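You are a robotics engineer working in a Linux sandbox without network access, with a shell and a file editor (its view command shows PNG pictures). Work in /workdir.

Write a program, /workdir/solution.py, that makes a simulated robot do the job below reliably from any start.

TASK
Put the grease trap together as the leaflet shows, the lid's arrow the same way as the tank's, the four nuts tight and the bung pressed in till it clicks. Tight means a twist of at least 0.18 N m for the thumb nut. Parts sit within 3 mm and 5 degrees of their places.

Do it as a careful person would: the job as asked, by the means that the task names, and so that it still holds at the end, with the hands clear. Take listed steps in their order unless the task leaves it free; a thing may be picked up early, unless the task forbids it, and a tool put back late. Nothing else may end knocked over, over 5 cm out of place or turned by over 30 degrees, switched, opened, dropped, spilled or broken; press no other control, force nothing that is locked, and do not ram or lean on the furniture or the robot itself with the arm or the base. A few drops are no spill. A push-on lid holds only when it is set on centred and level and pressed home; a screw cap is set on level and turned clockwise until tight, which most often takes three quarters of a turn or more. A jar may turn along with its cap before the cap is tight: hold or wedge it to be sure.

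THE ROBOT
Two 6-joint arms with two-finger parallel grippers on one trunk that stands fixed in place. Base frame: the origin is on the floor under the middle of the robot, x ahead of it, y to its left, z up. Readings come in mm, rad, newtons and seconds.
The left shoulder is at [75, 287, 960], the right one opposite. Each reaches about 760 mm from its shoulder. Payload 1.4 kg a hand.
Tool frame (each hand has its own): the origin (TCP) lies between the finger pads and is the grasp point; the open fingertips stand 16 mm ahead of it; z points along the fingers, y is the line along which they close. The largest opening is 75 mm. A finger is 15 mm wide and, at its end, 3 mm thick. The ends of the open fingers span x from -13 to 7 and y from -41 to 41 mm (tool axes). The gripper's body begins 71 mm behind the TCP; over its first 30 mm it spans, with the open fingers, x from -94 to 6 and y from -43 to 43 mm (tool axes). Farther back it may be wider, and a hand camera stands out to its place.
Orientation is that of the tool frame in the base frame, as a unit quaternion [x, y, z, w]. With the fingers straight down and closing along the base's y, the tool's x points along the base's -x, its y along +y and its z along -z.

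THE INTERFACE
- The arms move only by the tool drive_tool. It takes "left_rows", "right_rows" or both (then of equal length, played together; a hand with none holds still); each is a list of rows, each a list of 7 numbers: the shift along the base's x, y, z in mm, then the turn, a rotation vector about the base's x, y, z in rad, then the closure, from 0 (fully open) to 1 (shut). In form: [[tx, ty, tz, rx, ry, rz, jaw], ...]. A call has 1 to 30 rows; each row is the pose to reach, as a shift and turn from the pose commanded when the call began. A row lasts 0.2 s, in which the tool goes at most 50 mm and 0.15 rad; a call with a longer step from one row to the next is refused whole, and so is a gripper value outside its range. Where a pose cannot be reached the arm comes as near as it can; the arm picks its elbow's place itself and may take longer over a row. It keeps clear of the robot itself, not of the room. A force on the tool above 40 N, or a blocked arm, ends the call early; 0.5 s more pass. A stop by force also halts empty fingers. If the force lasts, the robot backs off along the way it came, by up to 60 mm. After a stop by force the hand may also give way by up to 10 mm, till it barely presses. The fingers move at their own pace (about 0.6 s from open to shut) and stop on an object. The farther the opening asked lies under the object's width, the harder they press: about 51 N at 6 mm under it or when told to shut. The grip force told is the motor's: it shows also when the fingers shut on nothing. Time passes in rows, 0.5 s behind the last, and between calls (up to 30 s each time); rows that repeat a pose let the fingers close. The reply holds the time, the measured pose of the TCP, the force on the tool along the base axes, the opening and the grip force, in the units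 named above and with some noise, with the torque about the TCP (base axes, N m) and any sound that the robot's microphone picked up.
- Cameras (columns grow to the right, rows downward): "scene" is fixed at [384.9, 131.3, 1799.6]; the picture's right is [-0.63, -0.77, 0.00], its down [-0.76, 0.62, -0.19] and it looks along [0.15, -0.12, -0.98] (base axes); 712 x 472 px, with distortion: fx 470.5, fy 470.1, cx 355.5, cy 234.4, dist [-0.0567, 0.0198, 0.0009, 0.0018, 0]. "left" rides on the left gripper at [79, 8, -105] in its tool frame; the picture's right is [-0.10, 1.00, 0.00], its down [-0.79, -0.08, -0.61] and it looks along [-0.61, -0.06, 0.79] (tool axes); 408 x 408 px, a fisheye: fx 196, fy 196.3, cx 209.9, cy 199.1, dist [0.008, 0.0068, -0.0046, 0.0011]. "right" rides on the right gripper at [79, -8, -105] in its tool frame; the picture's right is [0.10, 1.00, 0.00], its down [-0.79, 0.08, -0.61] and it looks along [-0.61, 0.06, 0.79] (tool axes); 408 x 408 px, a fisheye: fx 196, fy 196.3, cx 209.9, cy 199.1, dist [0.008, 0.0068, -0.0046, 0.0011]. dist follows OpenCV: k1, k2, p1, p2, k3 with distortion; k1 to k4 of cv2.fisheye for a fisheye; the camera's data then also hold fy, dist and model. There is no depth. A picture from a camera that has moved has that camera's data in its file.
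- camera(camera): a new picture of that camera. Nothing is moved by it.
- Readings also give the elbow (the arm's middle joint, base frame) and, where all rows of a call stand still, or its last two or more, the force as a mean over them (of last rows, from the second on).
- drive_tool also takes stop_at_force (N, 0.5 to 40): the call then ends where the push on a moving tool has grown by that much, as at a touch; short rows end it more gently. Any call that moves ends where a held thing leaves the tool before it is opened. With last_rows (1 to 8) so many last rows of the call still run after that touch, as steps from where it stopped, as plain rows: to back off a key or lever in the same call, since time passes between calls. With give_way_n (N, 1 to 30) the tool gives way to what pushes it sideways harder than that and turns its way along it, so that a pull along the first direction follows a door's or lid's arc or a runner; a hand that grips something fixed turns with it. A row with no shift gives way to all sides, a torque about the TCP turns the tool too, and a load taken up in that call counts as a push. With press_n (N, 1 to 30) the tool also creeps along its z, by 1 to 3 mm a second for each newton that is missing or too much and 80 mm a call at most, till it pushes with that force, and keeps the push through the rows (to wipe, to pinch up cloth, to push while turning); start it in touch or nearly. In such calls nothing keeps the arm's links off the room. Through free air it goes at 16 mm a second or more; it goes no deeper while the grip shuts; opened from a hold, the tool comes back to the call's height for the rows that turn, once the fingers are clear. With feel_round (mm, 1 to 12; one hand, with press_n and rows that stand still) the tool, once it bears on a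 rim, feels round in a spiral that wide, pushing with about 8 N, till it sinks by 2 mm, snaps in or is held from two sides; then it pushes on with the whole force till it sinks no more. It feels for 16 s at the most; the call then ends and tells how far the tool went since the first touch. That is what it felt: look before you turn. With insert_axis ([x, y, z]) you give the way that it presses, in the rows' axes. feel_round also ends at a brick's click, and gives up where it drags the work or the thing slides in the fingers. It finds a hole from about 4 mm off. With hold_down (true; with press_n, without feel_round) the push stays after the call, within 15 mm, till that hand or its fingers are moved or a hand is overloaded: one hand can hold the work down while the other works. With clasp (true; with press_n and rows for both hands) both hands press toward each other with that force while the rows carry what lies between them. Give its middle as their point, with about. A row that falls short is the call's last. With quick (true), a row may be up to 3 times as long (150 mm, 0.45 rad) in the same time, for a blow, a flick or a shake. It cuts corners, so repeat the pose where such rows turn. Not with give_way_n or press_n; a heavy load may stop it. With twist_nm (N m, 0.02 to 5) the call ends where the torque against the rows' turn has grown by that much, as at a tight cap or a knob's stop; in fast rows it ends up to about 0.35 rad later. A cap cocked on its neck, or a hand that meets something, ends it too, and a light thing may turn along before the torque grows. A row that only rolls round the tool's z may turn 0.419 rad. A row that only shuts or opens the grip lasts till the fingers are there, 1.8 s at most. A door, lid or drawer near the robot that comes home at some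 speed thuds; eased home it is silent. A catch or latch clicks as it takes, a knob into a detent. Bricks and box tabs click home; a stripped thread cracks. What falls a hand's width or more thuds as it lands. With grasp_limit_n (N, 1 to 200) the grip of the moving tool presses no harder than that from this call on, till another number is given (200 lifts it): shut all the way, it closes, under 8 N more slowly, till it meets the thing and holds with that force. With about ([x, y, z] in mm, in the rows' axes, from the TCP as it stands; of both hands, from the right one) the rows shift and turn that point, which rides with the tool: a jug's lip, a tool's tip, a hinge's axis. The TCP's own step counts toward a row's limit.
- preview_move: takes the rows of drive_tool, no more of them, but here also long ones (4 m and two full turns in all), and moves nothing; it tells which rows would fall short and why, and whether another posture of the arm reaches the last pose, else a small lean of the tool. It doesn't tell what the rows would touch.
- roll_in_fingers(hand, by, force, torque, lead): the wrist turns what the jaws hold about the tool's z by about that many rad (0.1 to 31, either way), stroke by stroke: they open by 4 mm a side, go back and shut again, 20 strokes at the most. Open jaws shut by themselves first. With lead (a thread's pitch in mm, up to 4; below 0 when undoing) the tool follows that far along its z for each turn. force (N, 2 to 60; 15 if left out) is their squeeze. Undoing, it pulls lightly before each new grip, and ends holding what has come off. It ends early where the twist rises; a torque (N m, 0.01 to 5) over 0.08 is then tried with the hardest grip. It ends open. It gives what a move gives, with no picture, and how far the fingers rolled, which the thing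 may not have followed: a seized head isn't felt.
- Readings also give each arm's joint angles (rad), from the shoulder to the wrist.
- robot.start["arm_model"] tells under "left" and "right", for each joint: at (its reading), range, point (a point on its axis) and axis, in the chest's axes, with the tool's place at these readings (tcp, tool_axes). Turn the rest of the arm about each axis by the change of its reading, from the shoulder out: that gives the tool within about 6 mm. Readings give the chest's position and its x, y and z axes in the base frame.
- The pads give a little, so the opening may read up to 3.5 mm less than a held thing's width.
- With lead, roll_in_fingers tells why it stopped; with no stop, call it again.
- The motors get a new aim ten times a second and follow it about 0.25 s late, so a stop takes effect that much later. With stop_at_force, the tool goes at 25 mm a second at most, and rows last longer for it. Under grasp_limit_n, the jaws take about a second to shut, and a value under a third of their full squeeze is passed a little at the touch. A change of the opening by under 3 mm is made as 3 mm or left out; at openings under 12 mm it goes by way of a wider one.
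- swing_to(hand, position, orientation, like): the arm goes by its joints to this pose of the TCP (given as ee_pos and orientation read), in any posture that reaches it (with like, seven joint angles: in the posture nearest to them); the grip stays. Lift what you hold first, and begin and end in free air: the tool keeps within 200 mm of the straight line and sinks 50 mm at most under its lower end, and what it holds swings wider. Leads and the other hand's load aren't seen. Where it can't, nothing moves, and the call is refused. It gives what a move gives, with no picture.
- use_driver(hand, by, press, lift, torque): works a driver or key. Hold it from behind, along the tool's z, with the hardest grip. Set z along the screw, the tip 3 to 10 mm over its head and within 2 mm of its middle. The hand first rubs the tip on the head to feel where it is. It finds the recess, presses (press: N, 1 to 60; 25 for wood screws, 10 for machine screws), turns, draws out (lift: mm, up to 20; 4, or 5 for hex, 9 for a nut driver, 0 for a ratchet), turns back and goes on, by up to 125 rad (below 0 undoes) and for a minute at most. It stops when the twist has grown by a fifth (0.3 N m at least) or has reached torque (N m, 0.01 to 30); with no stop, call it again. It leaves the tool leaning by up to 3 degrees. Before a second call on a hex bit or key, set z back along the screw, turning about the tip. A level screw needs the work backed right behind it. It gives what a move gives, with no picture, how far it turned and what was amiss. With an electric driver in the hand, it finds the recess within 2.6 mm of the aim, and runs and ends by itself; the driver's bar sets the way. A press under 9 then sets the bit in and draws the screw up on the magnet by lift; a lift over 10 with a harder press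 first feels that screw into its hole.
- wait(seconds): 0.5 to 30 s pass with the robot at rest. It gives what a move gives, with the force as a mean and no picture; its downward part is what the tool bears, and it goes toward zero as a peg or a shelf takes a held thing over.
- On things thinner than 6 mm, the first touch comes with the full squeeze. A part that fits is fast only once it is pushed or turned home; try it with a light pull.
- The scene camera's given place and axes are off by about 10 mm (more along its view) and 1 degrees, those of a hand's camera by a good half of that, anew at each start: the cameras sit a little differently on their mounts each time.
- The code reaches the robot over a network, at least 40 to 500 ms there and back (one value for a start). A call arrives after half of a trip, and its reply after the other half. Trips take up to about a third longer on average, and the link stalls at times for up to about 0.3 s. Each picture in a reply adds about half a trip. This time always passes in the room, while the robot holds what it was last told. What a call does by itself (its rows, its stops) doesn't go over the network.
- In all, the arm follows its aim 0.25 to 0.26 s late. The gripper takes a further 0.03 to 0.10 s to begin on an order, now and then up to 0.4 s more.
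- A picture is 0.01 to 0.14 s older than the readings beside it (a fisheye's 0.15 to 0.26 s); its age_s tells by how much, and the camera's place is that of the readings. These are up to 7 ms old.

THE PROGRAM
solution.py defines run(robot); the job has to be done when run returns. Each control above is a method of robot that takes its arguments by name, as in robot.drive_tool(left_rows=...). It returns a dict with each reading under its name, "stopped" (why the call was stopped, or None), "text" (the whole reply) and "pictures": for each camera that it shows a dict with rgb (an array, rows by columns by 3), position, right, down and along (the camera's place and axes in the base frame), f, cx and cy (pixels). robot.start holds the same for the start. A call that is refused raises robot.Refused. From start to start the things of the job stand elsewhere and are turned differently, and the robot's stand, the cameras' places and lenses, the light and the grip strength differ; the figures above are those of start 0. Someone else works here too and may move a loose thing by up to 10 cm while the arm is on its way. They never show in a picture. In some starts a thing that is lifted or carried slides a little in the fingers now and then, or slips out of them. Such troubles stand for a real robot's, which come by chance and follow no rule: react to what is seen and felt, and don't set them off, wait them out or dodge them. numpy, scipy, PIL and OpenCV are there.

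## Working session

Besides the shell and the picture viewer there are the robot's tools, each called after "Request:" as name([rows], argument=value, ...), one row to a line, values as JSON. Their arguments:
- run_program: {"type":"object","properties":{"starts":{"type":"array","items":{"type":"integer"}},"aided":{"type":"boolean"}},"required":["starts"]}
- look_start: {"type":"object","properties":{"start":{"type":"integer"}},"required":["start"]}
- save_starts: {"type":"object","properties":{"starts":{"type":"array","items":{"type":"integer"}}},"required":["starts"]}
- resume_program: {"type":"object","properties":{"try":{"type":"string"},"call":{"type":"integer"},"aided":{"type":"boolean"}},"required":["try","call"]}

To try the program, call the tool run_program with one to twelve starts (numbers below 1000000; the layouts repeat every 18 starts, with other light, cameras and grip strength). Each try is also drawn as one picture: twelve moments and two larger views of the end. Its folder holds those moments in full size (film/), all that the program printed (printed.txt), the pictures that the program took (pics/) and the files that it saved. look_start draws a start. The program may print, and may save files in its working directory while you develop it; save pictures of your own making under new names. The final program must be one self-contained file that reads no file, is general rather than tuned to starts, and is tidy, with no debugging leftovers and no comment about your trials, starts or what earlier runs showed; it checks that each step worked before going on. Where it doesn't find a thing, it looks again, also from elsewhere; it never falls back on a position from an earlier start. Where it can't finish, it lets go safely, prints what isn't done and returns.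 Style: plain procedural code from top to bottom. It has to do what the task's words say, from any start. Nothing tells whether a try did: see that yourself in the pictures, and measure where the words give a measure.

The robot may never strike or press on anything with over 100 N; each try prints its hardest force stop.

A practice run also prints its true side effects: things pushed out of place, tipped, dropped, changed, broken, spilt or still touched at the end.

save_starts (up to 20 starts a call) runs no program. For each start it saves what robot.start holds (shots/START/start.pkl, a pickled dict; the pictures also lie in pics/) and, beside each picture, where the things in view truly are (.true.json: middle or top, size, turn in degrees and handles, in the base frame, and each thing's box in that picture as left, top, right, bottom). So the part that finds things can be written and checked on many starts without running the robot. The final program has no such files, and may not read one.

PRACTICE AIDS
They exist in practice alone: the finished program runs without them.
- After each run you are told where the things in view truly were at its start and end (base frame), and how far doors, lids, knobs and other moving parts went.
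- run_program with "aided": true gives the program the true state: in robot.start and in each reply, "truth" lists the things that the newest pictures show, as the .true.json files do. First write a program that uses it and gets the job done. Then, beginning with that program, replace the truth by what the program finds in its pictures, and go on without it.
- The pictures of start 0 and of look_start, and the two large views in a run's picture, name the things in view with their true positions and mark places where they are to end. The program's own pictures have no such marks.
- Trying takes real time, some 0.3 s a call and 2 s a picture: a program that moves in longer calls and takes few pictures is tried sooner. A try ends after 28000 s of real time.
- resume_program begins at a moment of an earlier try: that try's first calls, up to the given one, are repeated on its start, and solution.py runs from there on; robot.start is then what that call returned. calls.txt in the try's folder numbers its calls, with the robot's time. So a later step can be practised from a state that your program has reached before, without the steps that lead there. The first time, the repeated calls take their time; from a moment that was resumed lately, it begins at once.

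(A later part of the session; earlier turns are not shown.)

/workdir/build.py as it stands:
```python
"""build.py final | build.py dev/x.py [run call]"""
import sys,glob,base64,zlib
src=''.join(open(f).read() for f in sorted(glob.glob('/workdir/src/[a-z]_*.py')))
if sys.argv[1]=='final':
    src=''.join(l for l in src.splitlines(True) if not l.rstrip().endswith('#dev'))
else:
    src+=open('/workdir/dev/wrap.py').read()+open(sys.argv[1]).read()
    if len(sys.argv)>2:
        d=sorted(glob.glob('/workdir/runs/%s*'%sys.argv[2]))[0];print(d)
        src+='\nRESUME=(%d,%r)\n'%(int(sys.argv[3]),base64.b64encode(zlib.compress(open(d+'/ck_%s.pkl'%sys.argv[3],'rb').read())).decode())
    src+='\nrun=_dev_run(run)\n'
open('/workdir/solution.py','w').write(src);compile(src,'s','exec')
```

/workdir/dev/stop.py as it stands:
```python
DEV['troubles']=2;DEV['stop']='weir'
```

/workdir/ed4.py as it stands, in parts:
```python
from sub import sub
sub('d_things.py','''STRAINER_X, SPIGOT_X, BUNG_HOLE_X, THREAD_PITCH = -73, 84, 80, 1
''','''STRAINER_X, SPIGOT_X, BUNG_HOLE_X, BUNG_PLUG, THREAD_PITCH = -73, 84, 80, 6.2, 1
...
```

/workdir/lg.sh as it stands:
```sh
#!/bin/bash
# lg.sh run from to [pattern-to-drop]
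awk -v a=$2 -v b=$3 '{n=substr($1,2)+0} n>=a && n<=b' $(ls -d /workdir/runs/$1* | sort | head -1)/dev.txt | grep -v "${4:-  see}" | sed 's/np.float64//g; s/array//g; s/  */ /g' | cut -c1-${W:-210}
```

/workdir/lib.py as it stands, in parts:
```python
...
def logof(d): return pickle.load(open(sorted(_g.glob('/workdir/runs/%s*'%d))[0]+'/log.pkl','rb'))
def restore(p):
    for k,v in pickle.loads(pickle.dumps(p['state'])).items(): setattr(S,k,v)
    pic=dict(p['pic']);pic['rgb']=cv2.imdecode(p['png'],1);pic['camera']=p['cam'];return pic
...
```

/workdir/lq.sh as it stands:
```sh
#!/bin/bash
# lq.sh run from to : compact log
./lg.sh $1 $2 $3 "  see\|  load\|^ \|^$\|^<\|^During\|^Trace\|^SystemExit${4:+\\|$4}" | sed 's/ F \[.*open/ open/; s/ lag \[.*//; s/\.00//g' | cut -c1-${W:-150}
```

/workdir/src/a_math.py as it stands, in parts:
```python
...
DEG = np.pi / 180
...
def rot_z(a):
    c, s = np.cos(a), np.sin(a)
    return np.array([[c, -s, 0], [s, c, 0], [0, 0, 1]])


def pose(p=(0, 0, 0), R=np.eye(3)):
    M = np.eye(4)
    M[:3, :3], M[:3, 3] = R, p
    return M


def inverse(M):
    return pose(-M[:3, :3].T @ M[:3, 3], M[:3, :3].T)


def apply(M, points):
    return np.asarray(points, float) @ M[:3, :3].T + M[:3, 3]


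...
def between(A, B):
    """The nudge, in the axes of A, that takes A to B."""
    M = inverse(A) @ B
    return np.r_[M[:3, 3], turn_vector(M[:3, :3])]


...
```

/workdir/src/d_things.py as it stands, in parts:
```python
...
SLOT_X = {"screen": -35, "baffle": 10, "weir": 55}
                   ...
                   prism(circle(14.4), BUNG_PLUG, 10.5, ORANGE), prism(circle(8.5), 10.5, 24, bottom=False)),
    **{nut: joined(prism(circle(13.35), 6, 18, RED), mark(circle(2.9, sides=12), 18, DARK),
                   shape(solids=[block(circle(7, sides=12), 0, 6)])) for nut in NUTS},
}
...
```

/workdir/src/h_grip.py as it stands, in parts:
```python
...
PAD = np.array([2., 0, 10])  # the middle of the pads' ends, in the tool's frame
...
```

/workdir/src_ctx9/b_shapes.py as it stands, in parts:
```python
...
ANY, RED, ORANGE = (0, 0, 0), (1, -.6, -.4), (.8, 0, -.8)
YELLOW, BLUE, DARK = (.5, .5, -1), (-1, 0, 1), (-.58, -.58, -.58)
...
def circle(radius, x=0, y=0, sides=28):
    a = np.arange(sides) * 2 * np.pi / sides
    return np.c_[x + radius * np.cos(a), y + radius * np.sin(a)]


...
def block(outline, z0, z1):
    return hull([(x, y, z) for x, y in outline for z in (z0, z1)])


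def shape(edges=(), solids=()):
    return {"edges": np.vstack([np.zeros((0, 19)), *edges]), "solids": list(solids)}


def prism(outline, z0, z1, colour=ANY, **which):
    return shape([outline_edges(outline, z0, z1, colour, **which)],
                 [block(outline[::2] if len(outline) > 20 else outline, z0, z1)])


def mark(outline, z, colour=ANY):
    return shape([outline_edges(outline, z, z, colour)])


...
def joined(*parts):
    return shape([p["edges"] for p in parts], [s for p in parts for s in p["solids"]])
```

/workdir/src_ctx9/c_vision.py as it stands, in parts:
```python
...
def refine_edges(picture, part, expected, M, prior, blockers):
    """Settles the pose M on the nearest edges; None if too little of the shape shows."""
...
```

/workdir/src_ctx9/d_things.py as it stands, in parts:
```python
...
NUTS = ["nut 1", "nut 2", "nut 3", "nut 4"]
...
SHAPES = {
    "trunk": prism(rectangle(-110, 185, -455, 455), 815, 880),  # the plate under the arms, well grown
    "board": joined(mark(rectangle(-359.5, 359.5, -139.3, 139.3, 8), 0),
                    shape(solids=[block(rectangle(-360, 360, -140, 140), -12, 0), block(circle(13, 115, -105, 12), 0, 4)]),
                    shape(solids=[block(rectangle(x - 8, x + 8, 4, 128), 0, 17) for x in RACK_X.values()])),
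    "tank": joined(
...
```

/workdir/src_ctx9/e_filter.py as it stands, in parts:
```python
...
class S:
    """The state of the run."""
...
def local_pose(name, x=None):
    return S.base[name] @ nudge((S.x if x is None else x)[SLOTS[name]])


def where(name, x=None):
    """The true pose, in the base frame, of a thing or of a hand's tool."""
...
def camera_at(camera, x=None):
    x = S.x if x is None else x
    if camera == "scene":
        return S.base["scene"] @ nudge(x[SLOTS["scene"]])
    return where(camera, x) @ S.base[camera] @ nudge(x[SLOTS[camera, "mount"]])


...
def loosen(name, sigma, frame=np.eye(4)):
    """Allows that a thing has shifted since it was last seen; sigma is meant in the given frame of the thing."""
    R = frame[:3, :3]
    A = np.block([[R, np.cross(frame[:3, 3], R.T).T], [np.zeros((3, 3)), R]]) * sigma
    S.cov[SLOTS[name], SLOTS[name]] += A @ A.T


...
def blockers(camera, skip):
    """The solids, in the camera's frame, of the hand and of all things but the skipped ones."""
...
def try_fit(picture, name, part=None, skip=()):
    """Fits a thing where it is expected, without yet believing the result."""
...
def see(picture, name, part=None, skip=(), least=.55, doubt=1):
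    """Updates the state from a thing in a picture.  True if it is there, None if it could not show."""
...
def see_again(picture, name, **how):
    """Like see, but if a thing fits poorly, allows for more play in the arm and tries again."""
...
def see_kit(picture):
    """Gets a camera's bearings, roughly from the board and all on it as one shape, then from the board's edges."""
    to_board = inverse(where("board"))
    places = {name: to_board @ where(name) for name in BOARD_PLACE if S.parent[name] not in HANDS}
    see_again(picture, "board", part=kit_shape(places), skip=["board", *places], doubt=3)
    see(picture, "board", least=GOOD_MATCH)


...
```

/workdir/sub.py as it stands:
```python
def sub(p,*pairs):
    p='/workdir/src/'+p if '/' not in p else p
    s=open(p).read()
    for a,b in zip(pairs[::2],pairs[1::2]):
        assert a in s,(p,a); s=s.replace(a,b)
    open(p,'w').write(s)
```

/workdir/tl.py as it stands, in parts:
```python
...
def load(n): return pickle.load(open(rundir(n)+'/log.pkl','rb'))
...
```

View /workdir/v/a.png

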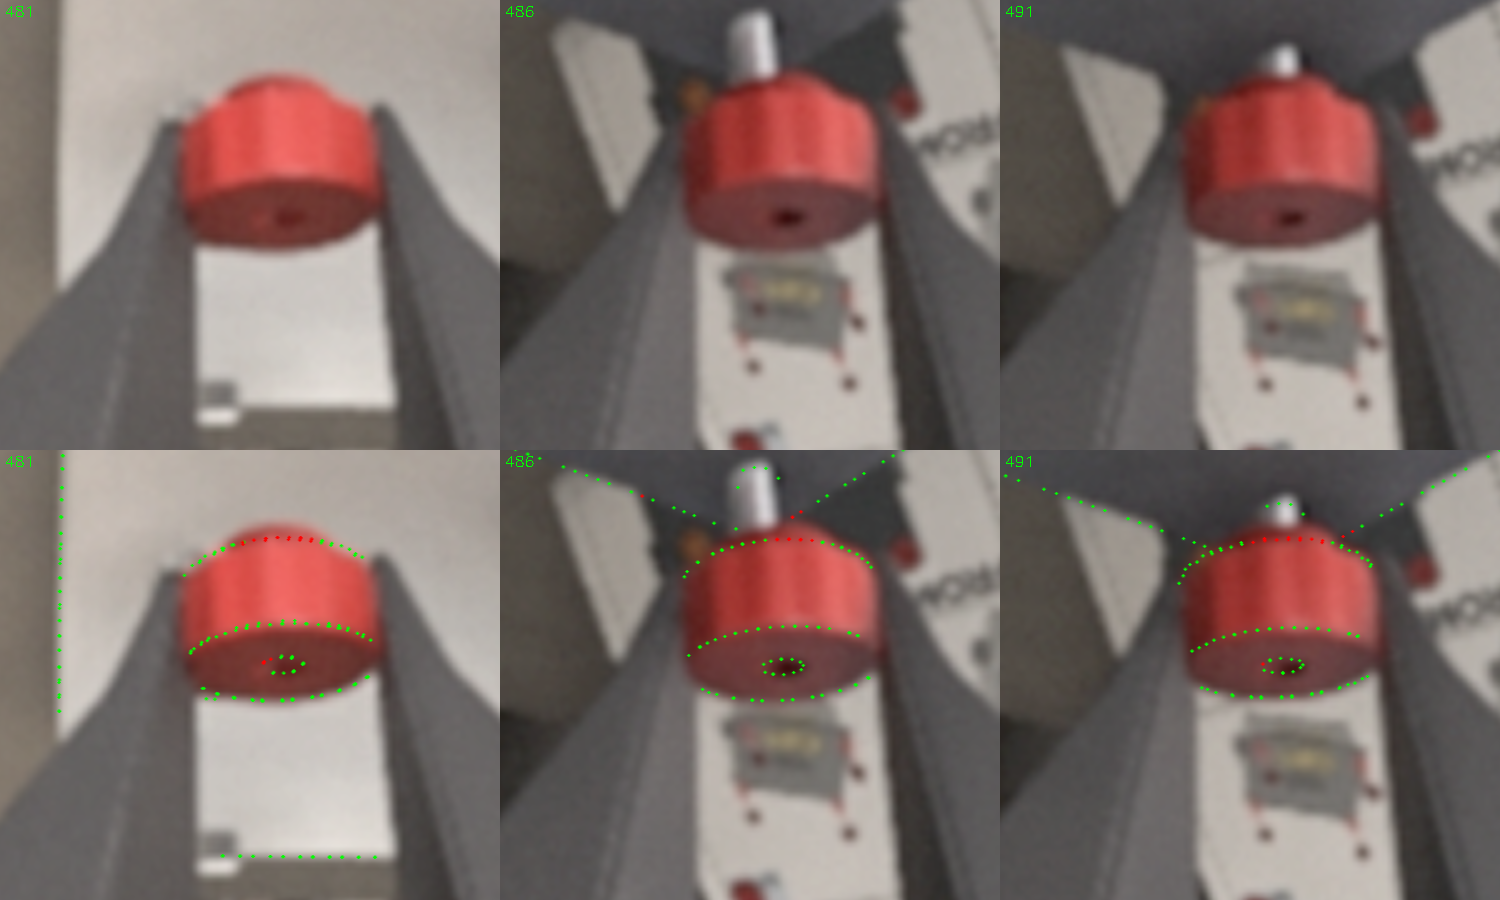

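```bash
cd /workdir; cat > s49.py <<'E'
from lib import *
import sys
np.set_printoptions(precision=2,suppress=True,linewidth=200)
D=[]
for run in ['039_start125','039_start122','039_start119','039_start113','039_start112']:
    L=logof(run);cnt={}
    for p in L['pics']:
        if p['cam']=='scene': continue
        st=p['state']
        for nut in NUTS:
            if not any(f['name']==nut and 'uv' in f for f in p['fits']): continue
            par=st['parent'].get(nut);key=(nut,par)
            if cnt.get(key,0)>=2 or par=='tank': continue
            pic=restore(p);M=inverse(camera_at(p['cam']))@where(nut)
            if np.linalg.norm(M[:3,3])>165: continue
            cnt[key]=cnt.get(key,0)+1
            D.append((run[-3:],p['n'],par,pic,M,blockers(p['cam'],(nut,))))
    del L
print(len(D))
def model(v):
    rk,z0,z1,rh,ro=v[:5]
    return joined(prism(circle(rk),z0,z1,RED),mark(circle(ro,sides=12),z1,DARK),prism(circle(rh),0,z0,RED,top=False))
def score(v,verbose=False,part=None):
    tot=0;part=part or model(v);out=[]
    for r,n,par,pic,M,bl in D:
        f=refine_edges(pic,part,M,M,np.diag(1/np.square([1.5,1.5,1,.015,.015,.005])),bl)
        tot+=f['score']/f['count']*50
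        out.append([par!='board',f['count'],f['match'],f['score'],*between(M,f['pose'])[:3],np.linalg.norm(f['pose'][:3,3])-np.linalg.norm(M[:3,3])])
    out=np.array(out)
    if verbose:
        for h in (0,1): print(h,out[out[:,0]==h].mean(0),out[out[:,0]==h].std(0)[4:])
    return tot
print(score(None,True,SHAPES['nut 1']))
v=np.array([13.35,6,18,7.5,2.5]);best=score(v,True)
for step in (.6,.3,.15):
    for k in range(5):
        for s in (1,-1):
            while True:
                w=v.copy();w[k]+=s*step;t=score(w)
                if t>best: v,best=w,t
                else: break
    print(v,best)
score(v,True)
E
time python3 s49.py
```

```text
61
0 [ 0.   60.72  0.87 20.58 -0.05  0.07 -0.2   0.25] [0.38 0.41 0.32 0.38]
1 [ 1.   47.84  0.81 13.02 -0.22 -0.21 -0.   -0.22] [0.41 0.48 0.62 0.68]
923.4629519932327
0 [ 0.   61.07  0.86 19.86 -0.05  0.1  -0.21  0.3 ] [0.41 0.4  0.3  0.34]
1 [ 1.   51.25  0.81 13.73 -0.2  -0.08 -0.04 -0.09] [0.46 0.52 0.63 0.73]
[13.35  5.4  18.    7.5   3.1 ] 958.8855922769407
[13.05  5.4  18.    7.5   3.1 ] 972.5014722664044
[13.2  5.4 18.   7.8  3.1] 974.9810233080439
0 [ 0.   62.28  0.87 21.51 -0.09  0.2  -0.08  0.32] [0.48 0.51 0.29 0.49]
1 [ 1.   52.97  0.82 15.75  0.01  0.23 -0.12  0.3 ] [0.51 0.59 0.6  0.74]
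real	0m11.514s
user	0m10.985s
sys	0m0.615s
```

```bash
cd /workdir; python3 - <<'E'
from sub import sub
sub('d_things.py','''    **{nut: joined(prism(circle(13.35), 6, 18, RED), mark(circle(2.9, sides=12), 18, DARK),
                   shape(solids=[block(circle(7, sides=12), 0, 6)])) for nut in NUTS},''','''    **{nut: joined(prism(circle(13.25), 5.5, 18, RED), prism(circle(7.8), 0, 5.5, RED, top=False),
                   mark(circle(3, sides=12), 18, DARK)) for nut in NUTS},''')
E
cat > s50.py <<'E'
from lib import *
import sys
from multiprocessing import Pool
np.set_printoptions(precision=1,suppress=True,linewidth=200)
HH = dict(tank=66, screen=45, baffle=46, weir=36, strainer=46, pipe=40, lid=16, bung=12.5, nut=9)
def job(run):
    L=logof(run);out=[]
    for p in L['pics']:
        if p['cam']=='scene' or not p['truth']: continue
        name=next((n for n,q in p['state']['parent'].items() if q==p['cam']),None)
        if not name or sum(f['name']==name for f in p['fits'])<2: continue
        pic=restore(p);first=[f['name'] for f in p['fits']][0]
        if first=='board': see_kit(pic);see(pic,name)
        else: loosen("tank", (.4, .4, 0, 0, 0, .1 * DEG));see_again(pic,'tank')
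        key=name.split()[0];c=apply(where(name),(0,0,HH[key]))
        T=[t for t in p['truth'] if key in t['name'] and 'leaflet' not in t['name']];K=[t for t in p['truth'] if 'tank' in t['name'] and 'leaflet' not in t['name']]
        if not T or not K: continue
        t=min(T,key=lambda t:np.linalg.norm(np.array(t['centre'])-c));W=pose(K[0]['centre'][:2]+[752],rot_z(K[0]['yaw']*DEG))
        err=apply(inverse(where('tank')),c)-apply(inverse(W),t['centre'])
        before=S.cov.copy();still,seen,_=try_fit(pic,name)
        if not still: continue
        loosen(name,(0,0,min(7, SHAPES[name]["edges"][:, 2].max() / 5),0,0,0));h1=try_fit(pic,name)[0]
        pads=inverse(local_pose(name)) @ pose(PAD);lever, shift = np.hypot(*pads[:2, 3]), .7 if name in SLOT_X else 2
        loosen(name, (shift, .1, shift, .1 * DEG, (2.5 + lever / 15) * DEG, .1 * DEG), pads);h2=try_fit(pic,name)[0]
        if h1 and h2: out.append((run,p['n'],key,err,still['match'],h1['score']-still['score'],between(seen,h1['pose'])[2],h1['match'],h2['score']-still['score'],between(seen,h2['pose'])*(1,1,1,57,57,57),h2['match']))
    return out
if __name__=='__main__':
    R=sum(Pool(3).map(job,sys.argv[1:]),[]);pickle.dump(R,open('s50.pkl','wb'));print(len(R))
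E
nproc; free -g | head -2; time python3 s50.py 039_start112 039_start113 039_start116 039_start119 039_start122 039_start125 038_start14 037_start14 037_start0 036_start14
python3 - <<'E'
import pickle,numpy as np
np.set_printoptions(precision=1,suppress=True,linewidth=200)
for r in pickle.load(open('/workdir/s50.pkl','rb')):
    if r[5]>1.5 or r[8]>4 or r[3][2]>3.5: print(r[0][1:3],r[0][9:],r[1],r[2],'err',r[3],'m %.2f | H1 %.1f dz %.1f m %.2f | H2 %.1f'%r[4:9],r[9],'%.2f'%r[10])
E
```

```text
2
               total        used        free      shared  buff/cache   available
Mem:               3           0           2           0           0           3multiprocessing.pool.RemoteTraceback: 
"""
Traceback (most recent call last):
  File "/workdir/s50.py", line 13, in job
    if first=='board': see_kit(pic);see(pic,name)
                       ~~~~~~~^^^^^
  File "/workdir/src/e_filter.py", line 217, in see_kit
    places = {name: to_board @ where(name) for name in BOARD_PLACE if S.parent[name] not in HANDS}
                               ~~~~~^^^^^^
  File "/workdir/src/e_filter.py", line 97, in where
    return local_pose(name, x) if parent is None else where(parent, x) @ local_pose(name, x)
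                                                                         ~~~~~~~~~~^^^^^^^^^
  File "/workdir/src/e_filter.py", line 87, in local_pose
    return S.base[name] @ nudge((S.x if x is None else x)[SLOTS[name]])
                          ~~~~~^^^^^^^^^^^^^^^^^^^^^^^^^^^^^^^^^^^^^^^^
  File "/workdir/src/a_math.py", line 53, in nudge
    return pose(v[:3], cv2.Rodrigues(np.array(v[3:6], float))[0])
                       ~~~~~~~~~~~~~^^^^^^^^^^^^^^^^^^^^^^^^^
cv2.error: OpenCV(4.12.0) /io/opencv/modules/calib3d/src/calibration_base.cpp:131: error: (-2:Unspecified error) in function 'void cv::Rodrigues(cv::InputArray, cv::OutputArray, cv::OutputArray)'
> Input matrix must be 1x3 or 3x1 for a rotation vector, or 3x3 for a rotation matrix:
>     '((srcSz == Size(3, 1) || srcSz == Size(1, 3)) && srccn == 1) || (srcSz == Size(1, 1) && srccn == 3) || (srcSz == Size(3, 3) && srccn == 1)'
> where
>     'srcSz' is [1 x 0]

"""

The above exception was the direct cause of the following exception:

Traceback (most recent call last):
  File "/workdir/s50.py", line 28, in <module>
    R=sum(Pool(3).map(job,sys.argv[1:]),[]);pickle.dump(R,open('s50.pkl','wb'));print(len(R))
          ~~~~~~~~~~~^^^^^^^^^^^^^^^^^^
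cv2.error: OpenCV(4.12.0) /io/opencv/modules/calib3d/src/calibration_base.cpp:131: error: (-2:Unspecified error) in function 'void cv::Rodrigues(cv::InputArray, cv::OutputArray, cv::OutputArray)'
> Input matrix must be 1x3 or 3x1 for a rotation vector, or 3x3 for a rotation matrix:
>     '((srcSz == Size(3, 1) || srcSz == Size(1, 3)) && srccn == 1) || (srcSz == Size(1, 1) && srccn == 3) || (srcSz == Size(3, 3) && srccn == 1)'
> where
>     'srcSz' is [1 x 0]


real	2m10.836s
user	4m16.821s
sys	0m1.758s
Traceback (most recent call last):
  File "<stdin>", line 3, in <module>
FileNotFoundError: [Errno 2] No such file or directory: '/workdir/s50.pkl'
```

```bash
cd /workdir; sed -i 's/Pool(3)/Pool(2)/' s50.py; (python3 s50.py 039_start112 039_start113 039_start116 039_start119 039_start122 039_start125 > s50.out 2>&1 &) ; echo "DEV['troubles']=4; DEV['stop']='nut placed 3'" > dev/stop.py; python3 build.py dev/stop.py 039_start113 925; python3 chk.py | grep -v "unused local"; grep -n "" runs/039_start113/calls.txt | sed -n '924,927p' | cut -c1-150
```

```text
/workdir/runs/039_start113
unused globals ['run', 'solid_table']
S never set set() S never read set()
lines 2064 longest 132 >125: 3
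924:924 1527.7 s drive_tool
925:925 1529.8 s drive_tool
926:926 1536.3 s drive_tool
927:927 1542.1 s drive_tool
```

Request:
resume_program(try="039_start113", call=925, aided=true)

```text
start 113: the program ran to its end; ended at 1643 s after 65 calls; force stops 0; side effects: none; picture: runs/040_start113/film.png
truly, at the start (base frame, mm): grease trap tank middle [561.0, -44.0, 818.0], turned -90.0 degrees; perforated screen middle [585.0, -334.0, 797.0], turned -90.0 degrees; arched baffle middle [585.0, -234.0, 798.0], turned -90.0 degrees; low weir middle [585.0, -284.0, 788.0], turned -90.0 degrees; crumb strainer middle [444.0, -259.0, 798.0], turned 0.0 degrees; outlet pipe middle [444.0, -369.0, 792.0], turned -90.0 degrees; trap lid middle [519.0, 218.0, 768.0], turned 0.0 degrees; thumb nut middle [414.0, 81.0, 761.0], turned -90.0 degrees; thumb nut middle [414.0, 21.0, 761.0], turned -90.0 degrees; thumb nut middle [414.0, -39.0, 761.0], turned -90.0 degrees; thumb nut middle [414.0, -99.0, 761.0], turned -90.0 degrees; inspection bung middle [414.0, -159.0, 765.0], turned -90.0 degrees; white parts board middle [519.0, -44.0, 754.0], turned -90.0 degrees
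truly, at the end (base frame, mm): grease trap tank middle [557.0, -44.0, 818.0], turned -91.0 degrees; outlet pipe middle [556.0, -129.0, 810.0], turned -121.0 degrees; trap lid middle [558.0, -45.0, 881.0], turned -91.0 degrees; thumb nut middle [633.0, 62.0, 880.0], turned -151.0 degrees; thumb nut middle [629.0, -154.0, 880.0], turned -159.0 degrees; thumb nut middle [485.0, 65.0, 886.0], turned -54.0 degrees; thumb nut middle [481.0, -151.0, 880.0], turned 149.0 degrees; inspection bung middle [414.0, -159.0, 765.0], turned -90.0 degrees; white parts board middle [519.0, -44.0, 754.0], turned -90.0 degrees; tart middle [666.0, 383.0, 754.0], turned 147.0 degrees; grease trap leaflet middle [842.0, -166.0, 873.0], turned -110.0 degrees; tart middle [750.0, 383.0, 754.0], turned -99.0 degrees
near left nut: the nut 3 stood too near the tank
EXC SystemExit()
```

```bash
cd /workdir; W=190 ./lq.sh 040_start113 925 1000 | head -50; cat s50.out
```

```text
[926] plan nut 3 -26.07 left lean 0.0 [ 0. 0. 10.6] 25 take reach/room 37 -5.70 short 0 leave reach/room [65, 54] 8.80
[926] rake [ 34.1 -97.8 -0.5] (19.0, 'left', (-1, 60, 40, 40, 22, 122, (4.7))) (19.0, 'left', (-1, 75, 25, 40, 22, 94, (4.9)))
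[936] truth nut 3 [ 35.7 -99.4 0. ] yaw -8 tilt 0 | belief [ 35.1 -99.8 0.6] yaw 1.6 tilt 0.4
[939] truth nut 3 [ 57.4 -136. 0. ] yaw -7 tilt 0 | belief [ 57.6 -133.7 -0.8] yaw 90.0 tilt 0.4
[939] TROUBLE near left nut the nut 3 stood too near the tank
[939] == trouble near left nut t=1564 real=835
[941] plan nut 3 8.15 right lean 0.0 [ 0. 0. 11.1] 40 take reach/room 174 3.10 short 0 leave reach/room [48, 40] 8.80
[944] crept 1.85
[949] truth nut 3 [ 57.4 -136. 0. ] yaw -7 tilt 0 | belief [ 57.1 -134. -0.7] yaw 89.8 tilt 0.4
[951] closing in [-1.1 1.2 0.7 -0.5 -0.4 -0. ] open 42.80 grip 0
[955] closing in [ 1.1 -0.7 -0. 0.2 0.1 -0.1] open 42.80 grip 0.10
[955] closed in [ 1.1 -0.7 -0. 0.2 0.1 -0.1]
[955] == round nut 3 t=1592 real=849
[956] shut open 26.50 grip 56.40
[957] lifted 0 26.23 [ 0.2 0.3 -0.4 -0.1 -0.1 0.1] open 26.50 grip 55.40
[959] truth nut 3 [ 59.5 -145. 35. ] yaw -8 tilt 0 | belief [ 58.1 -143.4 34.8] yaw -45.5 tilt 0.4
[959] == took nut 3 t=1598 real=852
[962] truth nut 3 [-105.7 -74.9 154. ] yaw 38 tilt 1 | belief [-107.3 -74.5 153.7] yaw 0.3 tilt 0.2
[964] SLID
[964] holds 3.08 8.83 8.66
[964] truth nut 3 [-104.7 -74.8 135. ] yaw 37 tilt 1 | belief [-107.2 -73.6 134.9] yaw -0.2 tilt 1.2
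[969] truth nut 3 [-105.7 -74.9 134. ] yaw 38 tilt 1 | belief [-108.2 -73.5 133.8] yaw 0.3 tilt 1.5
[974] truth nut 3 [-105.7 -76.9 132. ] yaw 38 tilt 1 | belief [-108. -74.8 131.7] yaw 0.2 tilt 1.2
[979] truth nut 3 [-104.7 -76.8 135. ] yaw 37 tilt 1 | belief [-107.9 -74.9 134.8] yaw -0.4 tilt 1.5
[985] truth nut 3 [-105.7 -74.9 132. ] yaw 37 tilt 2 | belief [-108.1 -73.5 131.6] yaw -0.0 tilt 0.4
[985] on stud 0.60 -0.35 open 26.50 grip 55.70
[987] truth nut 3 [-107.7 -73.9 125. ] yaw 37 tilt 0 | belief [-110.2 -72.4 124.6] yaw 0.0 tilt 0.5
[987] on stud 2.81 -7.40 open 26.50 grip 56
[990] truth nut 3 [-107.7 -73.9 125. ] yaw 37 tilt 0 | belief [-109.9 -72.8 124.1] yaw 0.1 tilt 0.8
[990] left True [ 2.3 -0.9 0.8]
[990] == nut placed 3 t=1642 real=885
[990] EXC Traceback (most recent call last):
[990] end real=885
389
```

```bash
cd /workdir; python3 - <<'E'
import pickle,numpy as np
np.set_printoptions(precision=1,suppress=True,linewidth=200)
R=pickle.load(open('/workdir/s50.pkl','rb'))
for r in R:
    if r[5]>1.5 or r[8]>4 or r[3][2]>3.5: print(r[0][9:],r[1],r[2],'err',r[3],'m %.2f | H1 %.1f dz %.1f m %.2f | H2 %.1f'%r[4:9],r[9],'%.2f'%r[10])
for k in ('screen','baffle','weir','strainer','pipe','lid','nut','bung'):
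    E=np.array([r[3] for r in R if r[2]==k]);print(k,len(E),E.mean(0),E.std(0),'match',np.mean([r[4] for r in R if r[2]==k]).round(2))
E
```

```text
112 23 screen err [0.7 2.3 2.3] m 0.82 | H1 3.3 dz -8.0 m 0.80 | H2 4.4 [ 0.2  3.3 -3.4  2.3 -0.   0.3] 0.81
112 25 screen err [1.3 1.9 2. ] m 0.84 | H1 3.2 dz 1.3 m 0.85 | H2 3.2 [-0.   0.3  1.2 -0.1  0.1  0.3] 0.85
112 29 screen err [0.7 2.2 1.9] m 0.83 | H1 4.2 dz -5.3 m 0.81 | H2 3.9 [ 0.1 -0.4 -5.1  0.   0.   0.1] 0.81
112 92 weir err [1.1 2.7 2.4] m 0.86 | H1 9.2 dz -2.9 m 0.89 | H2 9.3 [-0.2  0.3 -3.1 -0.2  0.2  0.2] 0.89
112 129 strainer err [-0.1  0.1  0.3] m 0.75 | H1 2.2 dz 0.9 m 0.76 | H2 9.1 [ 1.2 -0.2  0.9 -0.1 -1.   0. ] 0.77
113 63 screen err [ 0.5 -1.8 11.4] m 0.75 | H1 6.0 dz -7.6 m 0.77 | H2 7.4 [-0.2  2.6 -8.3  1.5  0.   0.2] 0.79
113 65 screen err [ 0.9 -1.1  4.6] m 0.79 | H1 0.8 dz -1.3 m 0.79 | H2 1.5 [-0.4  3.2 -3.   1.3  0.1  0. ] 0.81
113 70 screen err [ 0.4 -1.7  4.5] m 0.77 | H1 2.4 dz -4.0 m 0.79 | H2 3.3 [-0.4  1.4 -4.4  0.4  0.1  0.1] 0.80
113 249 pipe err [ 1.5  1.3 10.5] m 0.68 | H1 12.1 dz -9.5 m 0.82 | H2 13.2 [ 0.2  0.5 -9.5  0.   0.1  0.1] 0.83
113 337 nut err [-0.2 -0.5  0.4] m 0.76 | H1 2.2 dz 0.2 m 0.79 | H2 1.2 [ 0.6  2.2 -0.2  1.2 -0.5 -0. ] 0.77
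113 564 nut err [ 1.2 -1.1  2.7] m 0.80 | H1 8.5 dz -1.9 m 0.81 | H2 8.0 [-0.6  1.8 -2.4  0.7  0.2 -0. ] 0.79
116 20 screen err [ 0.4 -2.1 -2.7] m 0.84 | H1 3.3 dz 1.5 m 0.84 | H2 3.4 [ 0.2  5.5 -5.3  3.9 -0.   0.1] 0.82
116 92 weir err [0.1 0.6 0.6] m 0.81 | H1 3.3 dz 2.0 m 0.81 | H2 -5.4 [ 0.5 -0.2  2.  -0.1  0.4 -0.7] 0.82
116 94 weir err [-0.7  1.1  2.8] m 0.86 | H1 2.6 dz 0.7 m 0.84 | H2 0.4 [-0.1 -0.5 -0.4 -0.7  0.1  0. ] 0.86
116 140 weir err [0.  2.3 3.8] m 0.76 | H1 1.1 dz 1.8 m 0.75 | H2 -3.5 [ 0.8  1.8  1.7  1.6 -0.2 -0.5] 0.77
116 142 weir err [0.2 3.1 3.1] m 0.75 | H1 1.8 dz 1.1 m 0.77 | H2 -0.4 [ 0.4  2.5  1.9  2.2 -0.1 -0.1] 0.75
116 232 weir err [0.6 6.4 1.5] m 0.88 | H1 7.1 dz -0.2 m 0.82 | H2 3.5 [ 1.7 -0.  -0.1  0.1  0.2 -1.7] 0.88
119 28 screen err [ 0.4  0.1 -4.1] m 0.78 | H1 -0.4 dz -0.7 m 0.78 | H2 5.1 [-0.1 -1.7 -1.6 -1.2 -0.  -0. ] 0.79
119 33 screen err [ 0.2 -0.1 -5.7] m 0.77 | H1 1.4 dz 4.6 m 0.76 | H2 7.2 [ 0.1  2.   1.7  1.5 -0.1  0. ] 0.80
119 173 strainer err [0.3 0.8 0.3] m 0.77 | H1 1.9 dz 0.8 m 0.77 | H2 3.1 [ 1.1 -0.1  1.7  0.1 -1.2  0.1] 0.77
119 293 lid err [ 0.2 -1.2  0.5] m 0.82 | H1 2.2 dz 0.1 m 0.83 | H2 1.1 [-0.3  0.2  0.1  0.3 -0.   0.3] 0.82
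119 517 nut err [-1.5  1.2 -0.9] m 0.86 | H1 1.9 dz 0.8 m 0.88 | H2 2.0 [ 0.7 -1.1  1.8 -0.9 -0.6 -0. ] 0.86
119 519 nut err [-1.2  0.7 -0.6] m 0.86 | H1 1.7 dz 1.0 m 0.88 | H2 1.6 [ 0.9 -1.4  2.1 -1.4 -0.9 -0. ] 0.86
119 771 bung err [1.4 1.1 3.7] m 0.87 | H1 0.4 dz 0.3 m 0.85 | H2 -0.1 [-0.1  0.2  0.2 -0.1  0.4 -0. ] 0.87
119 776 bung err [1.7 0.4 4.5] m 0.85 | H1 0.3 dz 0.2 m 0.85 | H2 0.0 [-0.3  0.2  0.1 -0.1  0.5 -0. ] 0.85
119 779 bung err [1.2 0.7 4.3] m 0.86 | H1 0.1 dz 0.4 m 0.86 | H2 0.8 [-0.2  0.1 -0.2  0.1  0.1 -0. ] 0.86
119 781 bung err [1.6 0.9 4.2] m 0.87 | H1 0.1 dz 0.6 m 0.87 | H2 0.4 [-0.3  0.1 -0.2  0.   0.1  0. ] 0.88
119 783 bung err [1.4 0.7 3.9] m 0.86 | H1 0.4 dz 0.7 m 0.86 | H2 0.3 [-0.1  0.2  0.3  0.   0.3 -0. ] 0.87
119 785 bung err [1.3 0.9 4.1] m 0.87 | H1 0.4 dz 0.6 m 0.87 | H2 0.4 [-0.1  0.1  0.4  0.1  0.2 -0. ] 0.87
119 791 bung err [1.4 0.8 4.4] m 0.87 | H1 0.1 dz 1.0 m 0.87 | H2 0.8 [ 0.2  0.5  3.1 -0.9  2.7  0. ] 0.86
119 793 bung err [1.4 0.9 4.7] m 0.87 | H1 0.6 dz 0.1 m 0.86 | H2 0.1 [ 0.   0.2  0.5  0.   0.4 -0. ] 0.87
119 800 bung err [1.1 0.7 4. ] m 0.86 | H1 0.2 dz -0.2 m 0.85 | H2 0.4 [-0.2  0.1 -0.2  0.   0.2 -0. ] 0.86
119 802 bung err [1.4 0.9 4. ] m 0.86 | H1 0.1 dz 0.5 m 0.86 | H2 0.2 [-0.1  0.1  0.5 -0.   0.5 -0. ] 0.86
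119 804 bung err [1.5 0.9 4.1] m 0.87 | H1 0.1 dz 0.8 m 0.87 | H2 0.4 [-0.1  0.2  0.8 -0.2  0.8 -0. ] 0.87
119 806 bung err [1.3 0.9 3.7] m 0.86 | H1 0.6 dz 0.2 m 0.86 | H2 0.7 [-0.2  0.1  0.2 -0.1  0.8 -0. ] 0.86
119 808 bung err [1.2 1.  3.9] m 0.87 | H1 0.0 dz 0.4 m 0.87 | H2 0.1 [ 0.   0.2  0.7  0.   0.3 -0. ] 0.87
119 910 bung err [ 0.4 -0.   0.9] m 0.81 | H1 1.7 dz -0.2 m 0.83 | H2 0.7 [-0.   0.5 -0.4 -0.2 -0.1 -0. ] 0.82
122 44 screen err [0.8 0.3 2.1] m 0.85 | H1 5.1 dz -1.3 m 0.86 | H2 2.5 [ 0.2  1.5 -0.7  1.  -0.   0.2] 0.86
122 113 weir err [0.6 0.8 1.5] m 0.88 | H1 2.1 dz 1.6 m 0.89 | H2 2.7 [-0.2 -0.8  1.1 -1.2  0.2  0.3] 0.89
122 115 weir err [0.  1.4 1.4] m 0.88 | H1 4.4 dz 2.3 m 0.88 | H2 4.4 [-0.2 -1.4  1.6 -1.8  0.3  0.3] 0.88
122 144 strainer err [0.3 1.7 0.3] m 0.77 | H1 1.9 dz 0.9 m 0.78 | H2 4.1 [ 0.1 -0.2  1.  -0.3 -0.5 -0.1] 0.79
122 239 lid err [ 0.2 -0.5  4.1] m 0.85 | H1 34.7 dz -3.4 m 0.86 | H2 46.5 [ 0.5  0.2 -3.1  0.1 -1.2 -0.1] 0.86
125 30 screen err [-0.3  3.8  1.6] m 0.77 | H1 1.9 dz -3.4 m 0.77 | H2 2.7 [ 0.3  3.7 -2.2  2.5 -0.1  0.1] 0.78
125 32 screen err [-0.4  3.5  2.3] m 0.77 | H1 2.3 dz -4.3 m 0.77 | H2 2.5 [ 0.3  3.9 -2.9  2.7 -0.1  0.1] 0.77
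125 34 screen err [0.4 3.  2.3] m 0.75 | H1 1.8 dz -6.6 m 0.76 | H2 2.0 [ 0.3  5.5 -4.7  3.9 -0.1  0. ] 0.75
125 70 screen err [0.5 0.9 6.7] m 0.79 | H1 3.5 dz -6.2 m 0.82 | H2 4.0 [-0.4  0.4 -7.1 -0.4  0.3 -0. ] 0.82
125 145 weir err [-0.3  0.   1.1] m 0.70 | H1 4.5 dz 2.7 m 0.68 | H2 4.8 [ 0.3  7.   4.8  6.3  0.1 -0.3] 0.72
125 147 weir err [0.5 2.3 5.1] m 0.76 | H1 0.0 dz -0.2 m 0.76 | H2 0.3 [-0.5 -1.7 -0.5 -2.   0.3  0.4] 0.78
125 149 weir err [0.7 2.7 5.9] m 0.76 | H1 -0.1 dz -0.2 m 0.76 | H2 0.6 [-0.5 -1.7 -0.5 -2.   0.2  0.4] 0.77
125 154 weir err [-0.6  2.5  4.6] m 0.78 | H1 0.5 dz -0.5 m 0.78 | H2 0.3 [-0.4 -1.4 -0.9 -1.9  0.2  0.3] 0.78
125 159 weir err [-0.   2.4  5.2] m 0.77 | H1 0.1 dz -0.5 m 0.77 | H2 -0.1 [-0.4 -1.4 -0.6 -1.9  0.2  0.2] 0.77
125 195 strainer err [-1.   0.7  0.1] m 0.70 | H1 2.6 dz 1.1 m 0.70 | H2 3.8 [ 0.9 -0.2  1.5 -0.1 -0.8 -0.1] 0.70
125 307 lid err [-0.7 -1.9  0.7] m 0.78 | H1 2.5 dz 0.6 m 0.79 | H2 3.7 [ 0.3  0.1  0.7 -0.3 -0.3  0.1] 0.78
125 336 nut err [ 0.1  0.9 -1.1] m 0.79 | H1 1.8 dz -0.7 m 0.80 | H2 2.3 [-0.4 -0.4 -0.8 -1.5  1.5  0. ] 0.81
125 502 nut err [-1.7 -2.5  2.3] m 0.76 | H1 1.6 dz -0.1 m 0.77 | H2 2.4 [ 1.8  2.1 -0.5  1.  -0.7 -0. ] 0.78
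125 511 nut err [-1.7 -3.3  1. ] m 0.75 | H1 2.1 dz -0.0 m 0.77 | H2 0.9 [ 1.4  1.6 -0.2  1.  -0.9  0. ] 0.75
125 532 nut err [-1.7 -3.3  0.4] m 0.72 | H1 1.5 dz -0.1 m 0.73 | H2 0.7 [ 1.7  2.  -0.4  1.1 -1.  -0. ] 0.72
125 536 nut err [-2.  -2.7  1.2] m 0.74 | H1 1.5 dz -0.2 m 0.76 | H2 2.0 [ 2.2  2.5 -0.6  1.1 -1.  -0. ] 0.77
screen 33 [0.5 0.7 0.9] [0.6 1.5 3.4] match 0.8
baffle 22 [0.7 2.  1.1] [0.6 0.9 0.7] match 0.82
weir 51 [0.1 2.9 2. ] [0.5 2.  1.4] match 0.84
strainer 30 [0.1 0.8 0.8] [0.7 0.9 0.8] match 0.78
pipe 10 [ 0.2 -0.9  1.6] [0.6 1.2 3. ] match 0.81
lid 36 [-0.  -0.8  0.8] [0.8 1.  0.8] match 0.84
nut 135 [-0.5 -1.2  0.3] [1.2 1.8 1.2] match 0.82
bung 72 [ 0.1 -0.1  1.6] [0.9 1.  1.4] match 0.84
```

```bash
cd /workdir; W=160 ./lq.sh 039_start119 738 925 "closing in\|closed in\|crept\|lifted" | cut -c1-140 | head -120
```

```text
[739] == round bung t=1210 real=995
[740] shut open 14.80 grip 55.60
[743] truth bung [ 112.7 -142.1 41.5] yaw 0 tilt 0 | belief [ 113.2 -142.2 42.2] yaw -14.1 tilt 0.5
[743] == took bung t=1215 real=998
[746] truth bung [ 81. -2.2 146.5] yaw 15 tilt 0 | belief [ 81.2 -2. 147.4] yaw 0.1 tilt 0.2
[748] truth bung [ 80. -1.2 124.5] yaw 15 tilt 0 | belief [ 80. -0.9 125.6] yaw 0.4 tilt 0.1
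[750] truth bung [ 80. -1.2 117.5] yaw 15 tilt 0 | belief [ 80.2 -0.7 118.8] yaw -0.1 tilt 0.3
[750] in hole [0.1 5. 0. ] open 16.40 grip 56.40
[752] truth bung [ 80. -1.2 117.5] yaw 15 tilt 0 | belief [ 80.1 -0.8 119.3] yaw 0.1 tilt 0.2
[752] in hole [0.2 5.5 0. ] open 16.40 grip 56
[754] SLID
[754] holds 2.41 7.02 7.04
[754] truth bung [ 80. -1.2 117.5] yaw 15 tilt 0 | belief [ 81.1 -0.3 119.6] yaw 0.1 tilt 1.5
[754] in hole [0.8 5.8 0. ] open 16.40 grip 56
[756] truth bung [ 80. -1.2 117.5] yaw 15 tilt 2 | belief [ 80.8 -0.5 119.5] yaw 0.2 tilt 0.5
[756] in hole [0.8 5.7 0. ] open 16.40 grip 56.10
[758] truth bung [ 80. -1.2 117.5] yaw 15 tilt 2 | belief [ 80.7 -0.6 119.3] yaw 0.3 tilt 0.5
[758] in hole [0.7 5.5 0. ] open 16.40 grip 56.20
[758] TROUBLE bung the bung does not find its hole
[758] == trouble bung t=1246 real=1035
[759] holds 2.41 7.02 7.04
[762] truth bung [ 78.1 -1.1 144.5] yaw 15 tilt 1 | belief [ 78.4 -0.5 146.2] yaw 0.0 tilt 0.2
[764] truth bung [ 78.1 -1.1 124.5] yaw 15 tilt 1 | belief [ 79. -1.4 126.6] yaw 0.1 tilt 0.3
[766] SLID
[766] holds 4.50 7.02 -0.16
[766] truth bung [ 79.1 -0.1 125.5] yaw 15 tilt 1 | belief [ 80.6 0.2 129.3] yaw 0.1 tilt 1.2
[771] truth bung [ 78.1 -1.1 120.5] yaw 15 tilt 2 | belief [ 79.5 0. 124.4] yaw 0.2 tilt 0.8
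[776] truth bung [ 81. -1.2 120.5] yaw 14 tilt 3 | belief [ 82.6 -0.9 125. ] yaw -1.0 tilt 0.6
[779] truth bung [ 80. -1.2 117.5] yaw 15 tilt 3 | belief [ 81.3 -0.5 121.8] yaw -0.2 tilt 0.3
[779] in hole [1.2 8.1 0. ] open 16.40 grip 56.20
[781] truth bung [ 80. -1.2 117.5] yaw 15 tilt 3 | belief [ 81.5 -0.3 121.7] yaw -0.0 tilt 0.5
[781] in hole [1.5 8. 0. ] open 16.40 grip 55.50
[783] truth bung [ 80. -1.2 117.5] yaw 15 tilt 3 | belief [ 81.5 -0.5 121.5] yaw 0.0 tilt 0.4
[783] in hole [1.5 7.8 0. ] open 16.40 grip 56.20
[785] truth bung [ 80. -1.2 117.5] yaw 15 tilt 3 | belief [ 81.3 -0.3 121.6] yaw 0.0 tilt 0.5
[785] in hole [1.3 7.8 0. ] open 16.40 grip 56.20
[787] truth bung [ 80. -1.2 117.5] yaw 15 tilt 3 | belief [ 81.4 -0.3 121. ] yaw -0.0 tilt 0.4
[787] in hole [1.4 7.3 0. ] open 16.40 grip 56
[787] TROUBLE bung the bung does not find its hole
[787] == trouble bung t=1286 real=1085
[788] holds 4.50 7.01 -0.30
[791] truth bung [ 77.2 1. 146.5] yaw 15 tilt 2 | belief [ 78.6 1.7 150.9] yaw 0.0 tilt 0.8
[793] truth bung [ 80. -1.2 119.5] yaw 15 tilt 3 | belief [ 81.3 -0.8 123.8] yaw 0.1 tilt 0.4
[798] truth bung [ 79. -1.1 121.5] yaw 14 tilt 3 | belief [ 80.6 -0.7 125.1] yaw -0.3 tilt 0.0
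[800] truth bung [ 80. -1.2 117.5] yaw 15 tilt 3 | belief [ 81.2 -0.4 121.6] yaw -0.0 tilt 0.3
[800] in hole [1.1 7.9 0. ] open 16.40 grip 55.90
[802] truth bung [ 80. -1.2 117.5] yaw 15 tilt 3 | belief [ 81.5 -0.4 121.5] yaw -0.1 tilt 0.4
[802] in hole [1.5 7.8 0. ] open 16.40 grip 56.60
[804] truth bung [ 80. -1.2 117.5] yaw 15 tilt 3 | belief [ 81.5 -0.3 121.6] yaw 0.1 tilt 0.3
[804] in hole [1.5 7.9 0. ] open 16.40 grip 56.20
[806] truth bung [ 80. -1.2 117.5] yaw 15 tilt 3 | belief [ 81.3 -0.3 121.3] yaw 0.2 tilt 0.4
[806] in hole [1.4 7.6 0. ] open 16.40 grip 56.60
[808] truth bung [ 80. -1.2 117.5] yaw 15 tilt 3 | belief [ 81.1 -0.3 121.4] yaw 0.1 tilt 0.8
[808] in hole [1.2 7.7 0. ] open 16.40 grip 55.80
[808] TROUBLE bung the bung does not find its hole
[808] == trouble bung t=1320 real=1128
[815] plan bung 14.97 right lean 0.0 [-0. 0. 16.8] 5 take reach/room 184 5.60 short 0 leave reach/room [31, 19] 4.10
[821] truth bung [ 66.6 -143.7 -0.5] yaw 0 tilt 0 | belief [ 67.4 -143.3 -0. ] yaw -15.2 tilt 0.2
[830] == round bung t=1347 real=1148
[831] shut open 21.60 grip 56
[831] TROUBLE bung the bung is not in the fingers
[831] == trouble bung t=1348 real=1149
[833] plan bung 15.01 right lean 0.0 [-0. 0. 16.8] 5 take reach/room 183 5.50 short 0 leave reach/room [31, 19] 4.10
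[837] truth bung [ 66.6 -143.7 -0.5] yaw 3 tilt 0 | belief [ 67.1 -143.1 0.1] yaw -15.3 tilt 0.3
[842] == round bung t=1362 real=1159
[843] shut open 14.80 grip 56.20
[846] SLID
[846] holds 6.78 8.20 8.88
[846] truth bung [ 65.7 -141.6 38.5] yaw 3 tilt 0 | belief [ 63.6 -142.5 35.6] yaw 60.0 tilt 2.8
[846] == took bung t=1366 real=1163
[849] SLID
[849] holds 5.10 7.91 8.37
[849] truth bung [ 82.8 -5.3 144.5] yaw -57 tilt 3 | belief [ 80.1 -4.5 142. ] yaw -0.3 tilt 2.5
[851] SLID
[851] holds 2.46 7.81 5.25
[851] truth bung [ 81. -2.2 129.5] yaw -57 tilt 1 | belief [ 80.6 -2.9 130.7] yaw 0.1 tilt 2.2
[856] truth bung [ 81. -1.2 124.5] yaw -57 tilt 0 | belief [ 80.2 -1.3 125.1] yaw -0.3 tilt 1.2
[858] truth bung [ 78.9 -3.1 117.5] yaw -57 tilt 2 | belief [ 79.2 -3.6 118.8] yaw 0.1 tilt 0.6
[858] in hole [3.2 5.1 0. ] open 16.40 grip 55.50
[860] truth bung [ 79.9 -3.2 117.5] yaw -57 tilt 2 | belief [ 79.3 -3.7 119. ] yaw 0.2 tilt 0.4
[860] in hole [3.2 5.4 0. ] open 16.40 grip 56.50
[862] truth bung [ 79.9 -3.2 117.5] yaw -57 tilt 2 | belief [ 79.5 -3.4 118.7] yaw 0.0 tilt 0.6
[862] in hole [2.9 5.1 0. ] open 16.40 grip 55.90
[864] truth bung [ 79.9 -3.2 117.5] yaw -57 tilt 2 | belief [ 79.5 -3.8 118.6] yaw -0.0 tilt 0.8
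[864] in hole [3.3 4.9 0. ] open 16.40 grip 56.50
[866] truth bung [ 79.9 -3.2 117.5] yaw -57 tilt 2 | belief [ 80. -3.5 118.9] yaw -0.0 tilt 0.6
[866] in hole [2.9 5.2 0. ] open 16.40 grip 56.50
[868] truth bung [ 79.9 -3.2 117.5] yaw -57 tilt 2 | belief [ 79.9 -3.5 118.4] yaw 0.2 tilt 0.4
[868] press 8 [2.9 4.8 0. ] open 16.40 grip 56
[870] truth bung [ 79.9 -3.2 117.5] yaw -57 tilt 2 | belief [ 80.1 -3.5 118.6] yaw 0.2 tilt 0.1
[870] press 10 [2.8 4.9 0. ] open 16.40 grip 55.70
[872] truth bung [ 79.9 -3.2 117.5] yaw -57 tilt 2 | belief [ 80. -3.3 118.6] yaw 0.1 tilt 0.4
[872] press 12 [2.7 4.9 0. ] open 16.40 grip 55.90
[874] truth bung [ 79.9 -3.2 117.5] yaw -57 tilt 2 | belief [ 80.1 -3.4 118.4] yaw 0.2 tilt 0.0
[874] press 14 [2.8 4.7 0. ] open 16.40 grip 55.60
[876] truth bung [ 80.9 -3.2 117.5] yaw -57 tilt 2 | belief [ 80.2 -3.3 118.4] yaw 0.2 tilt 0.4
[876] press 16 [2.7 4.8 0. ] open 16.40 grip 56.20
[878] truth bung [ 80.9 -3.2 117.5] yaw -57 tilt 2 | belief [ 80.2 -3.3 118.5] yaw 0.1 tilt 0.2
[878] press 18 [2.6 4.8 0. ] open 16.40 grip 56
[880] truth bung [ 80.9 -3.2 117.5] yaw -57 tilt 2 | belief [ 80.3 -3.3 118.4] yaw 0.1 tilt 0.3
[880] press 20 [2.7 4.7 0. ] open 16.40 grip 56
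[882] truth bung [ 80.9 -3.2 117.5] yaw -57 tilt 2 | belief [ 80.3 -3.3 117.6] yaw 0.2 tilt 0.4
[882] press 22 [2.7 3.9 0. ] open 16.40 grip 56.10
[884] truth bung [ 80.9 -3.2 117.5] yaw -57 tilt 2 | belief [ 80.5 -3.3 117.7] yaw 0.2 tilt 0.2
[884] press 24 [2.7 4. 0. ] open 16.40 grip 55.70
[886] truth bung [ 80.9 -3.2 117.5] yaw -57 tilt 3 | belief [ 80.5 -3.1 118.5] yaw 0.2 tilt 0.5
[886] press 26 [2.6 4.8 0. ] open 16.40 grip 55.70
[886] TROUBLE bung the bung does not click in
[886] == trouble bung t=1417 real=1228
[887] holds 2.46 7.80 5.21
[890] truth bung [ 79.1 -0.1 145.5] yaw -57 tilt 2 | belief [ 78.9 0.1 146.5] yaw -0.2 tilt 0.1
[892] truth bung [ 80. -1.2 121.5] yaw -56 tilt 3 | belief [ 79.5 -0.7 122.7] yaw 0.3 tilt 0.6
[894] truth bung [ 80.1 -0.2 117.5] yaw -57 tilt 2 | belief [ 79.9 -0.8 118.6] yaw -0.2 tilt 0.3
[894] in hole [0.3 4.8 0. ] open 16.40 grip 56.40
[896] truth bung [ 80.1 -0.2 117.5] yaw -57 tilt 3 | belief [ 80. -0.6 118.1] yaw -0.1 tilt 0.3
[896] in hole [0.1 4.3 0. ] open 16.40 grip 55.90
[898] truth bung [ 80.1 -0.2 117.5] yaw -57 tilt 3 | belief [ 80. -0.6 118.3] yaw -0.1 tilt 0.4
[898] in hole [0.1 4.6 0. ] open 16.40 grip 55.50
[900] truth bung [ 80.1 -0.2 117.5] yaw -57 tilt 3 | belief [ 79.9 -0.7 118.1] yaw -0.0 tilt 0.1
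[900] in hole [0.2 4.3 0. ] open 16.40 grip 55.90
```

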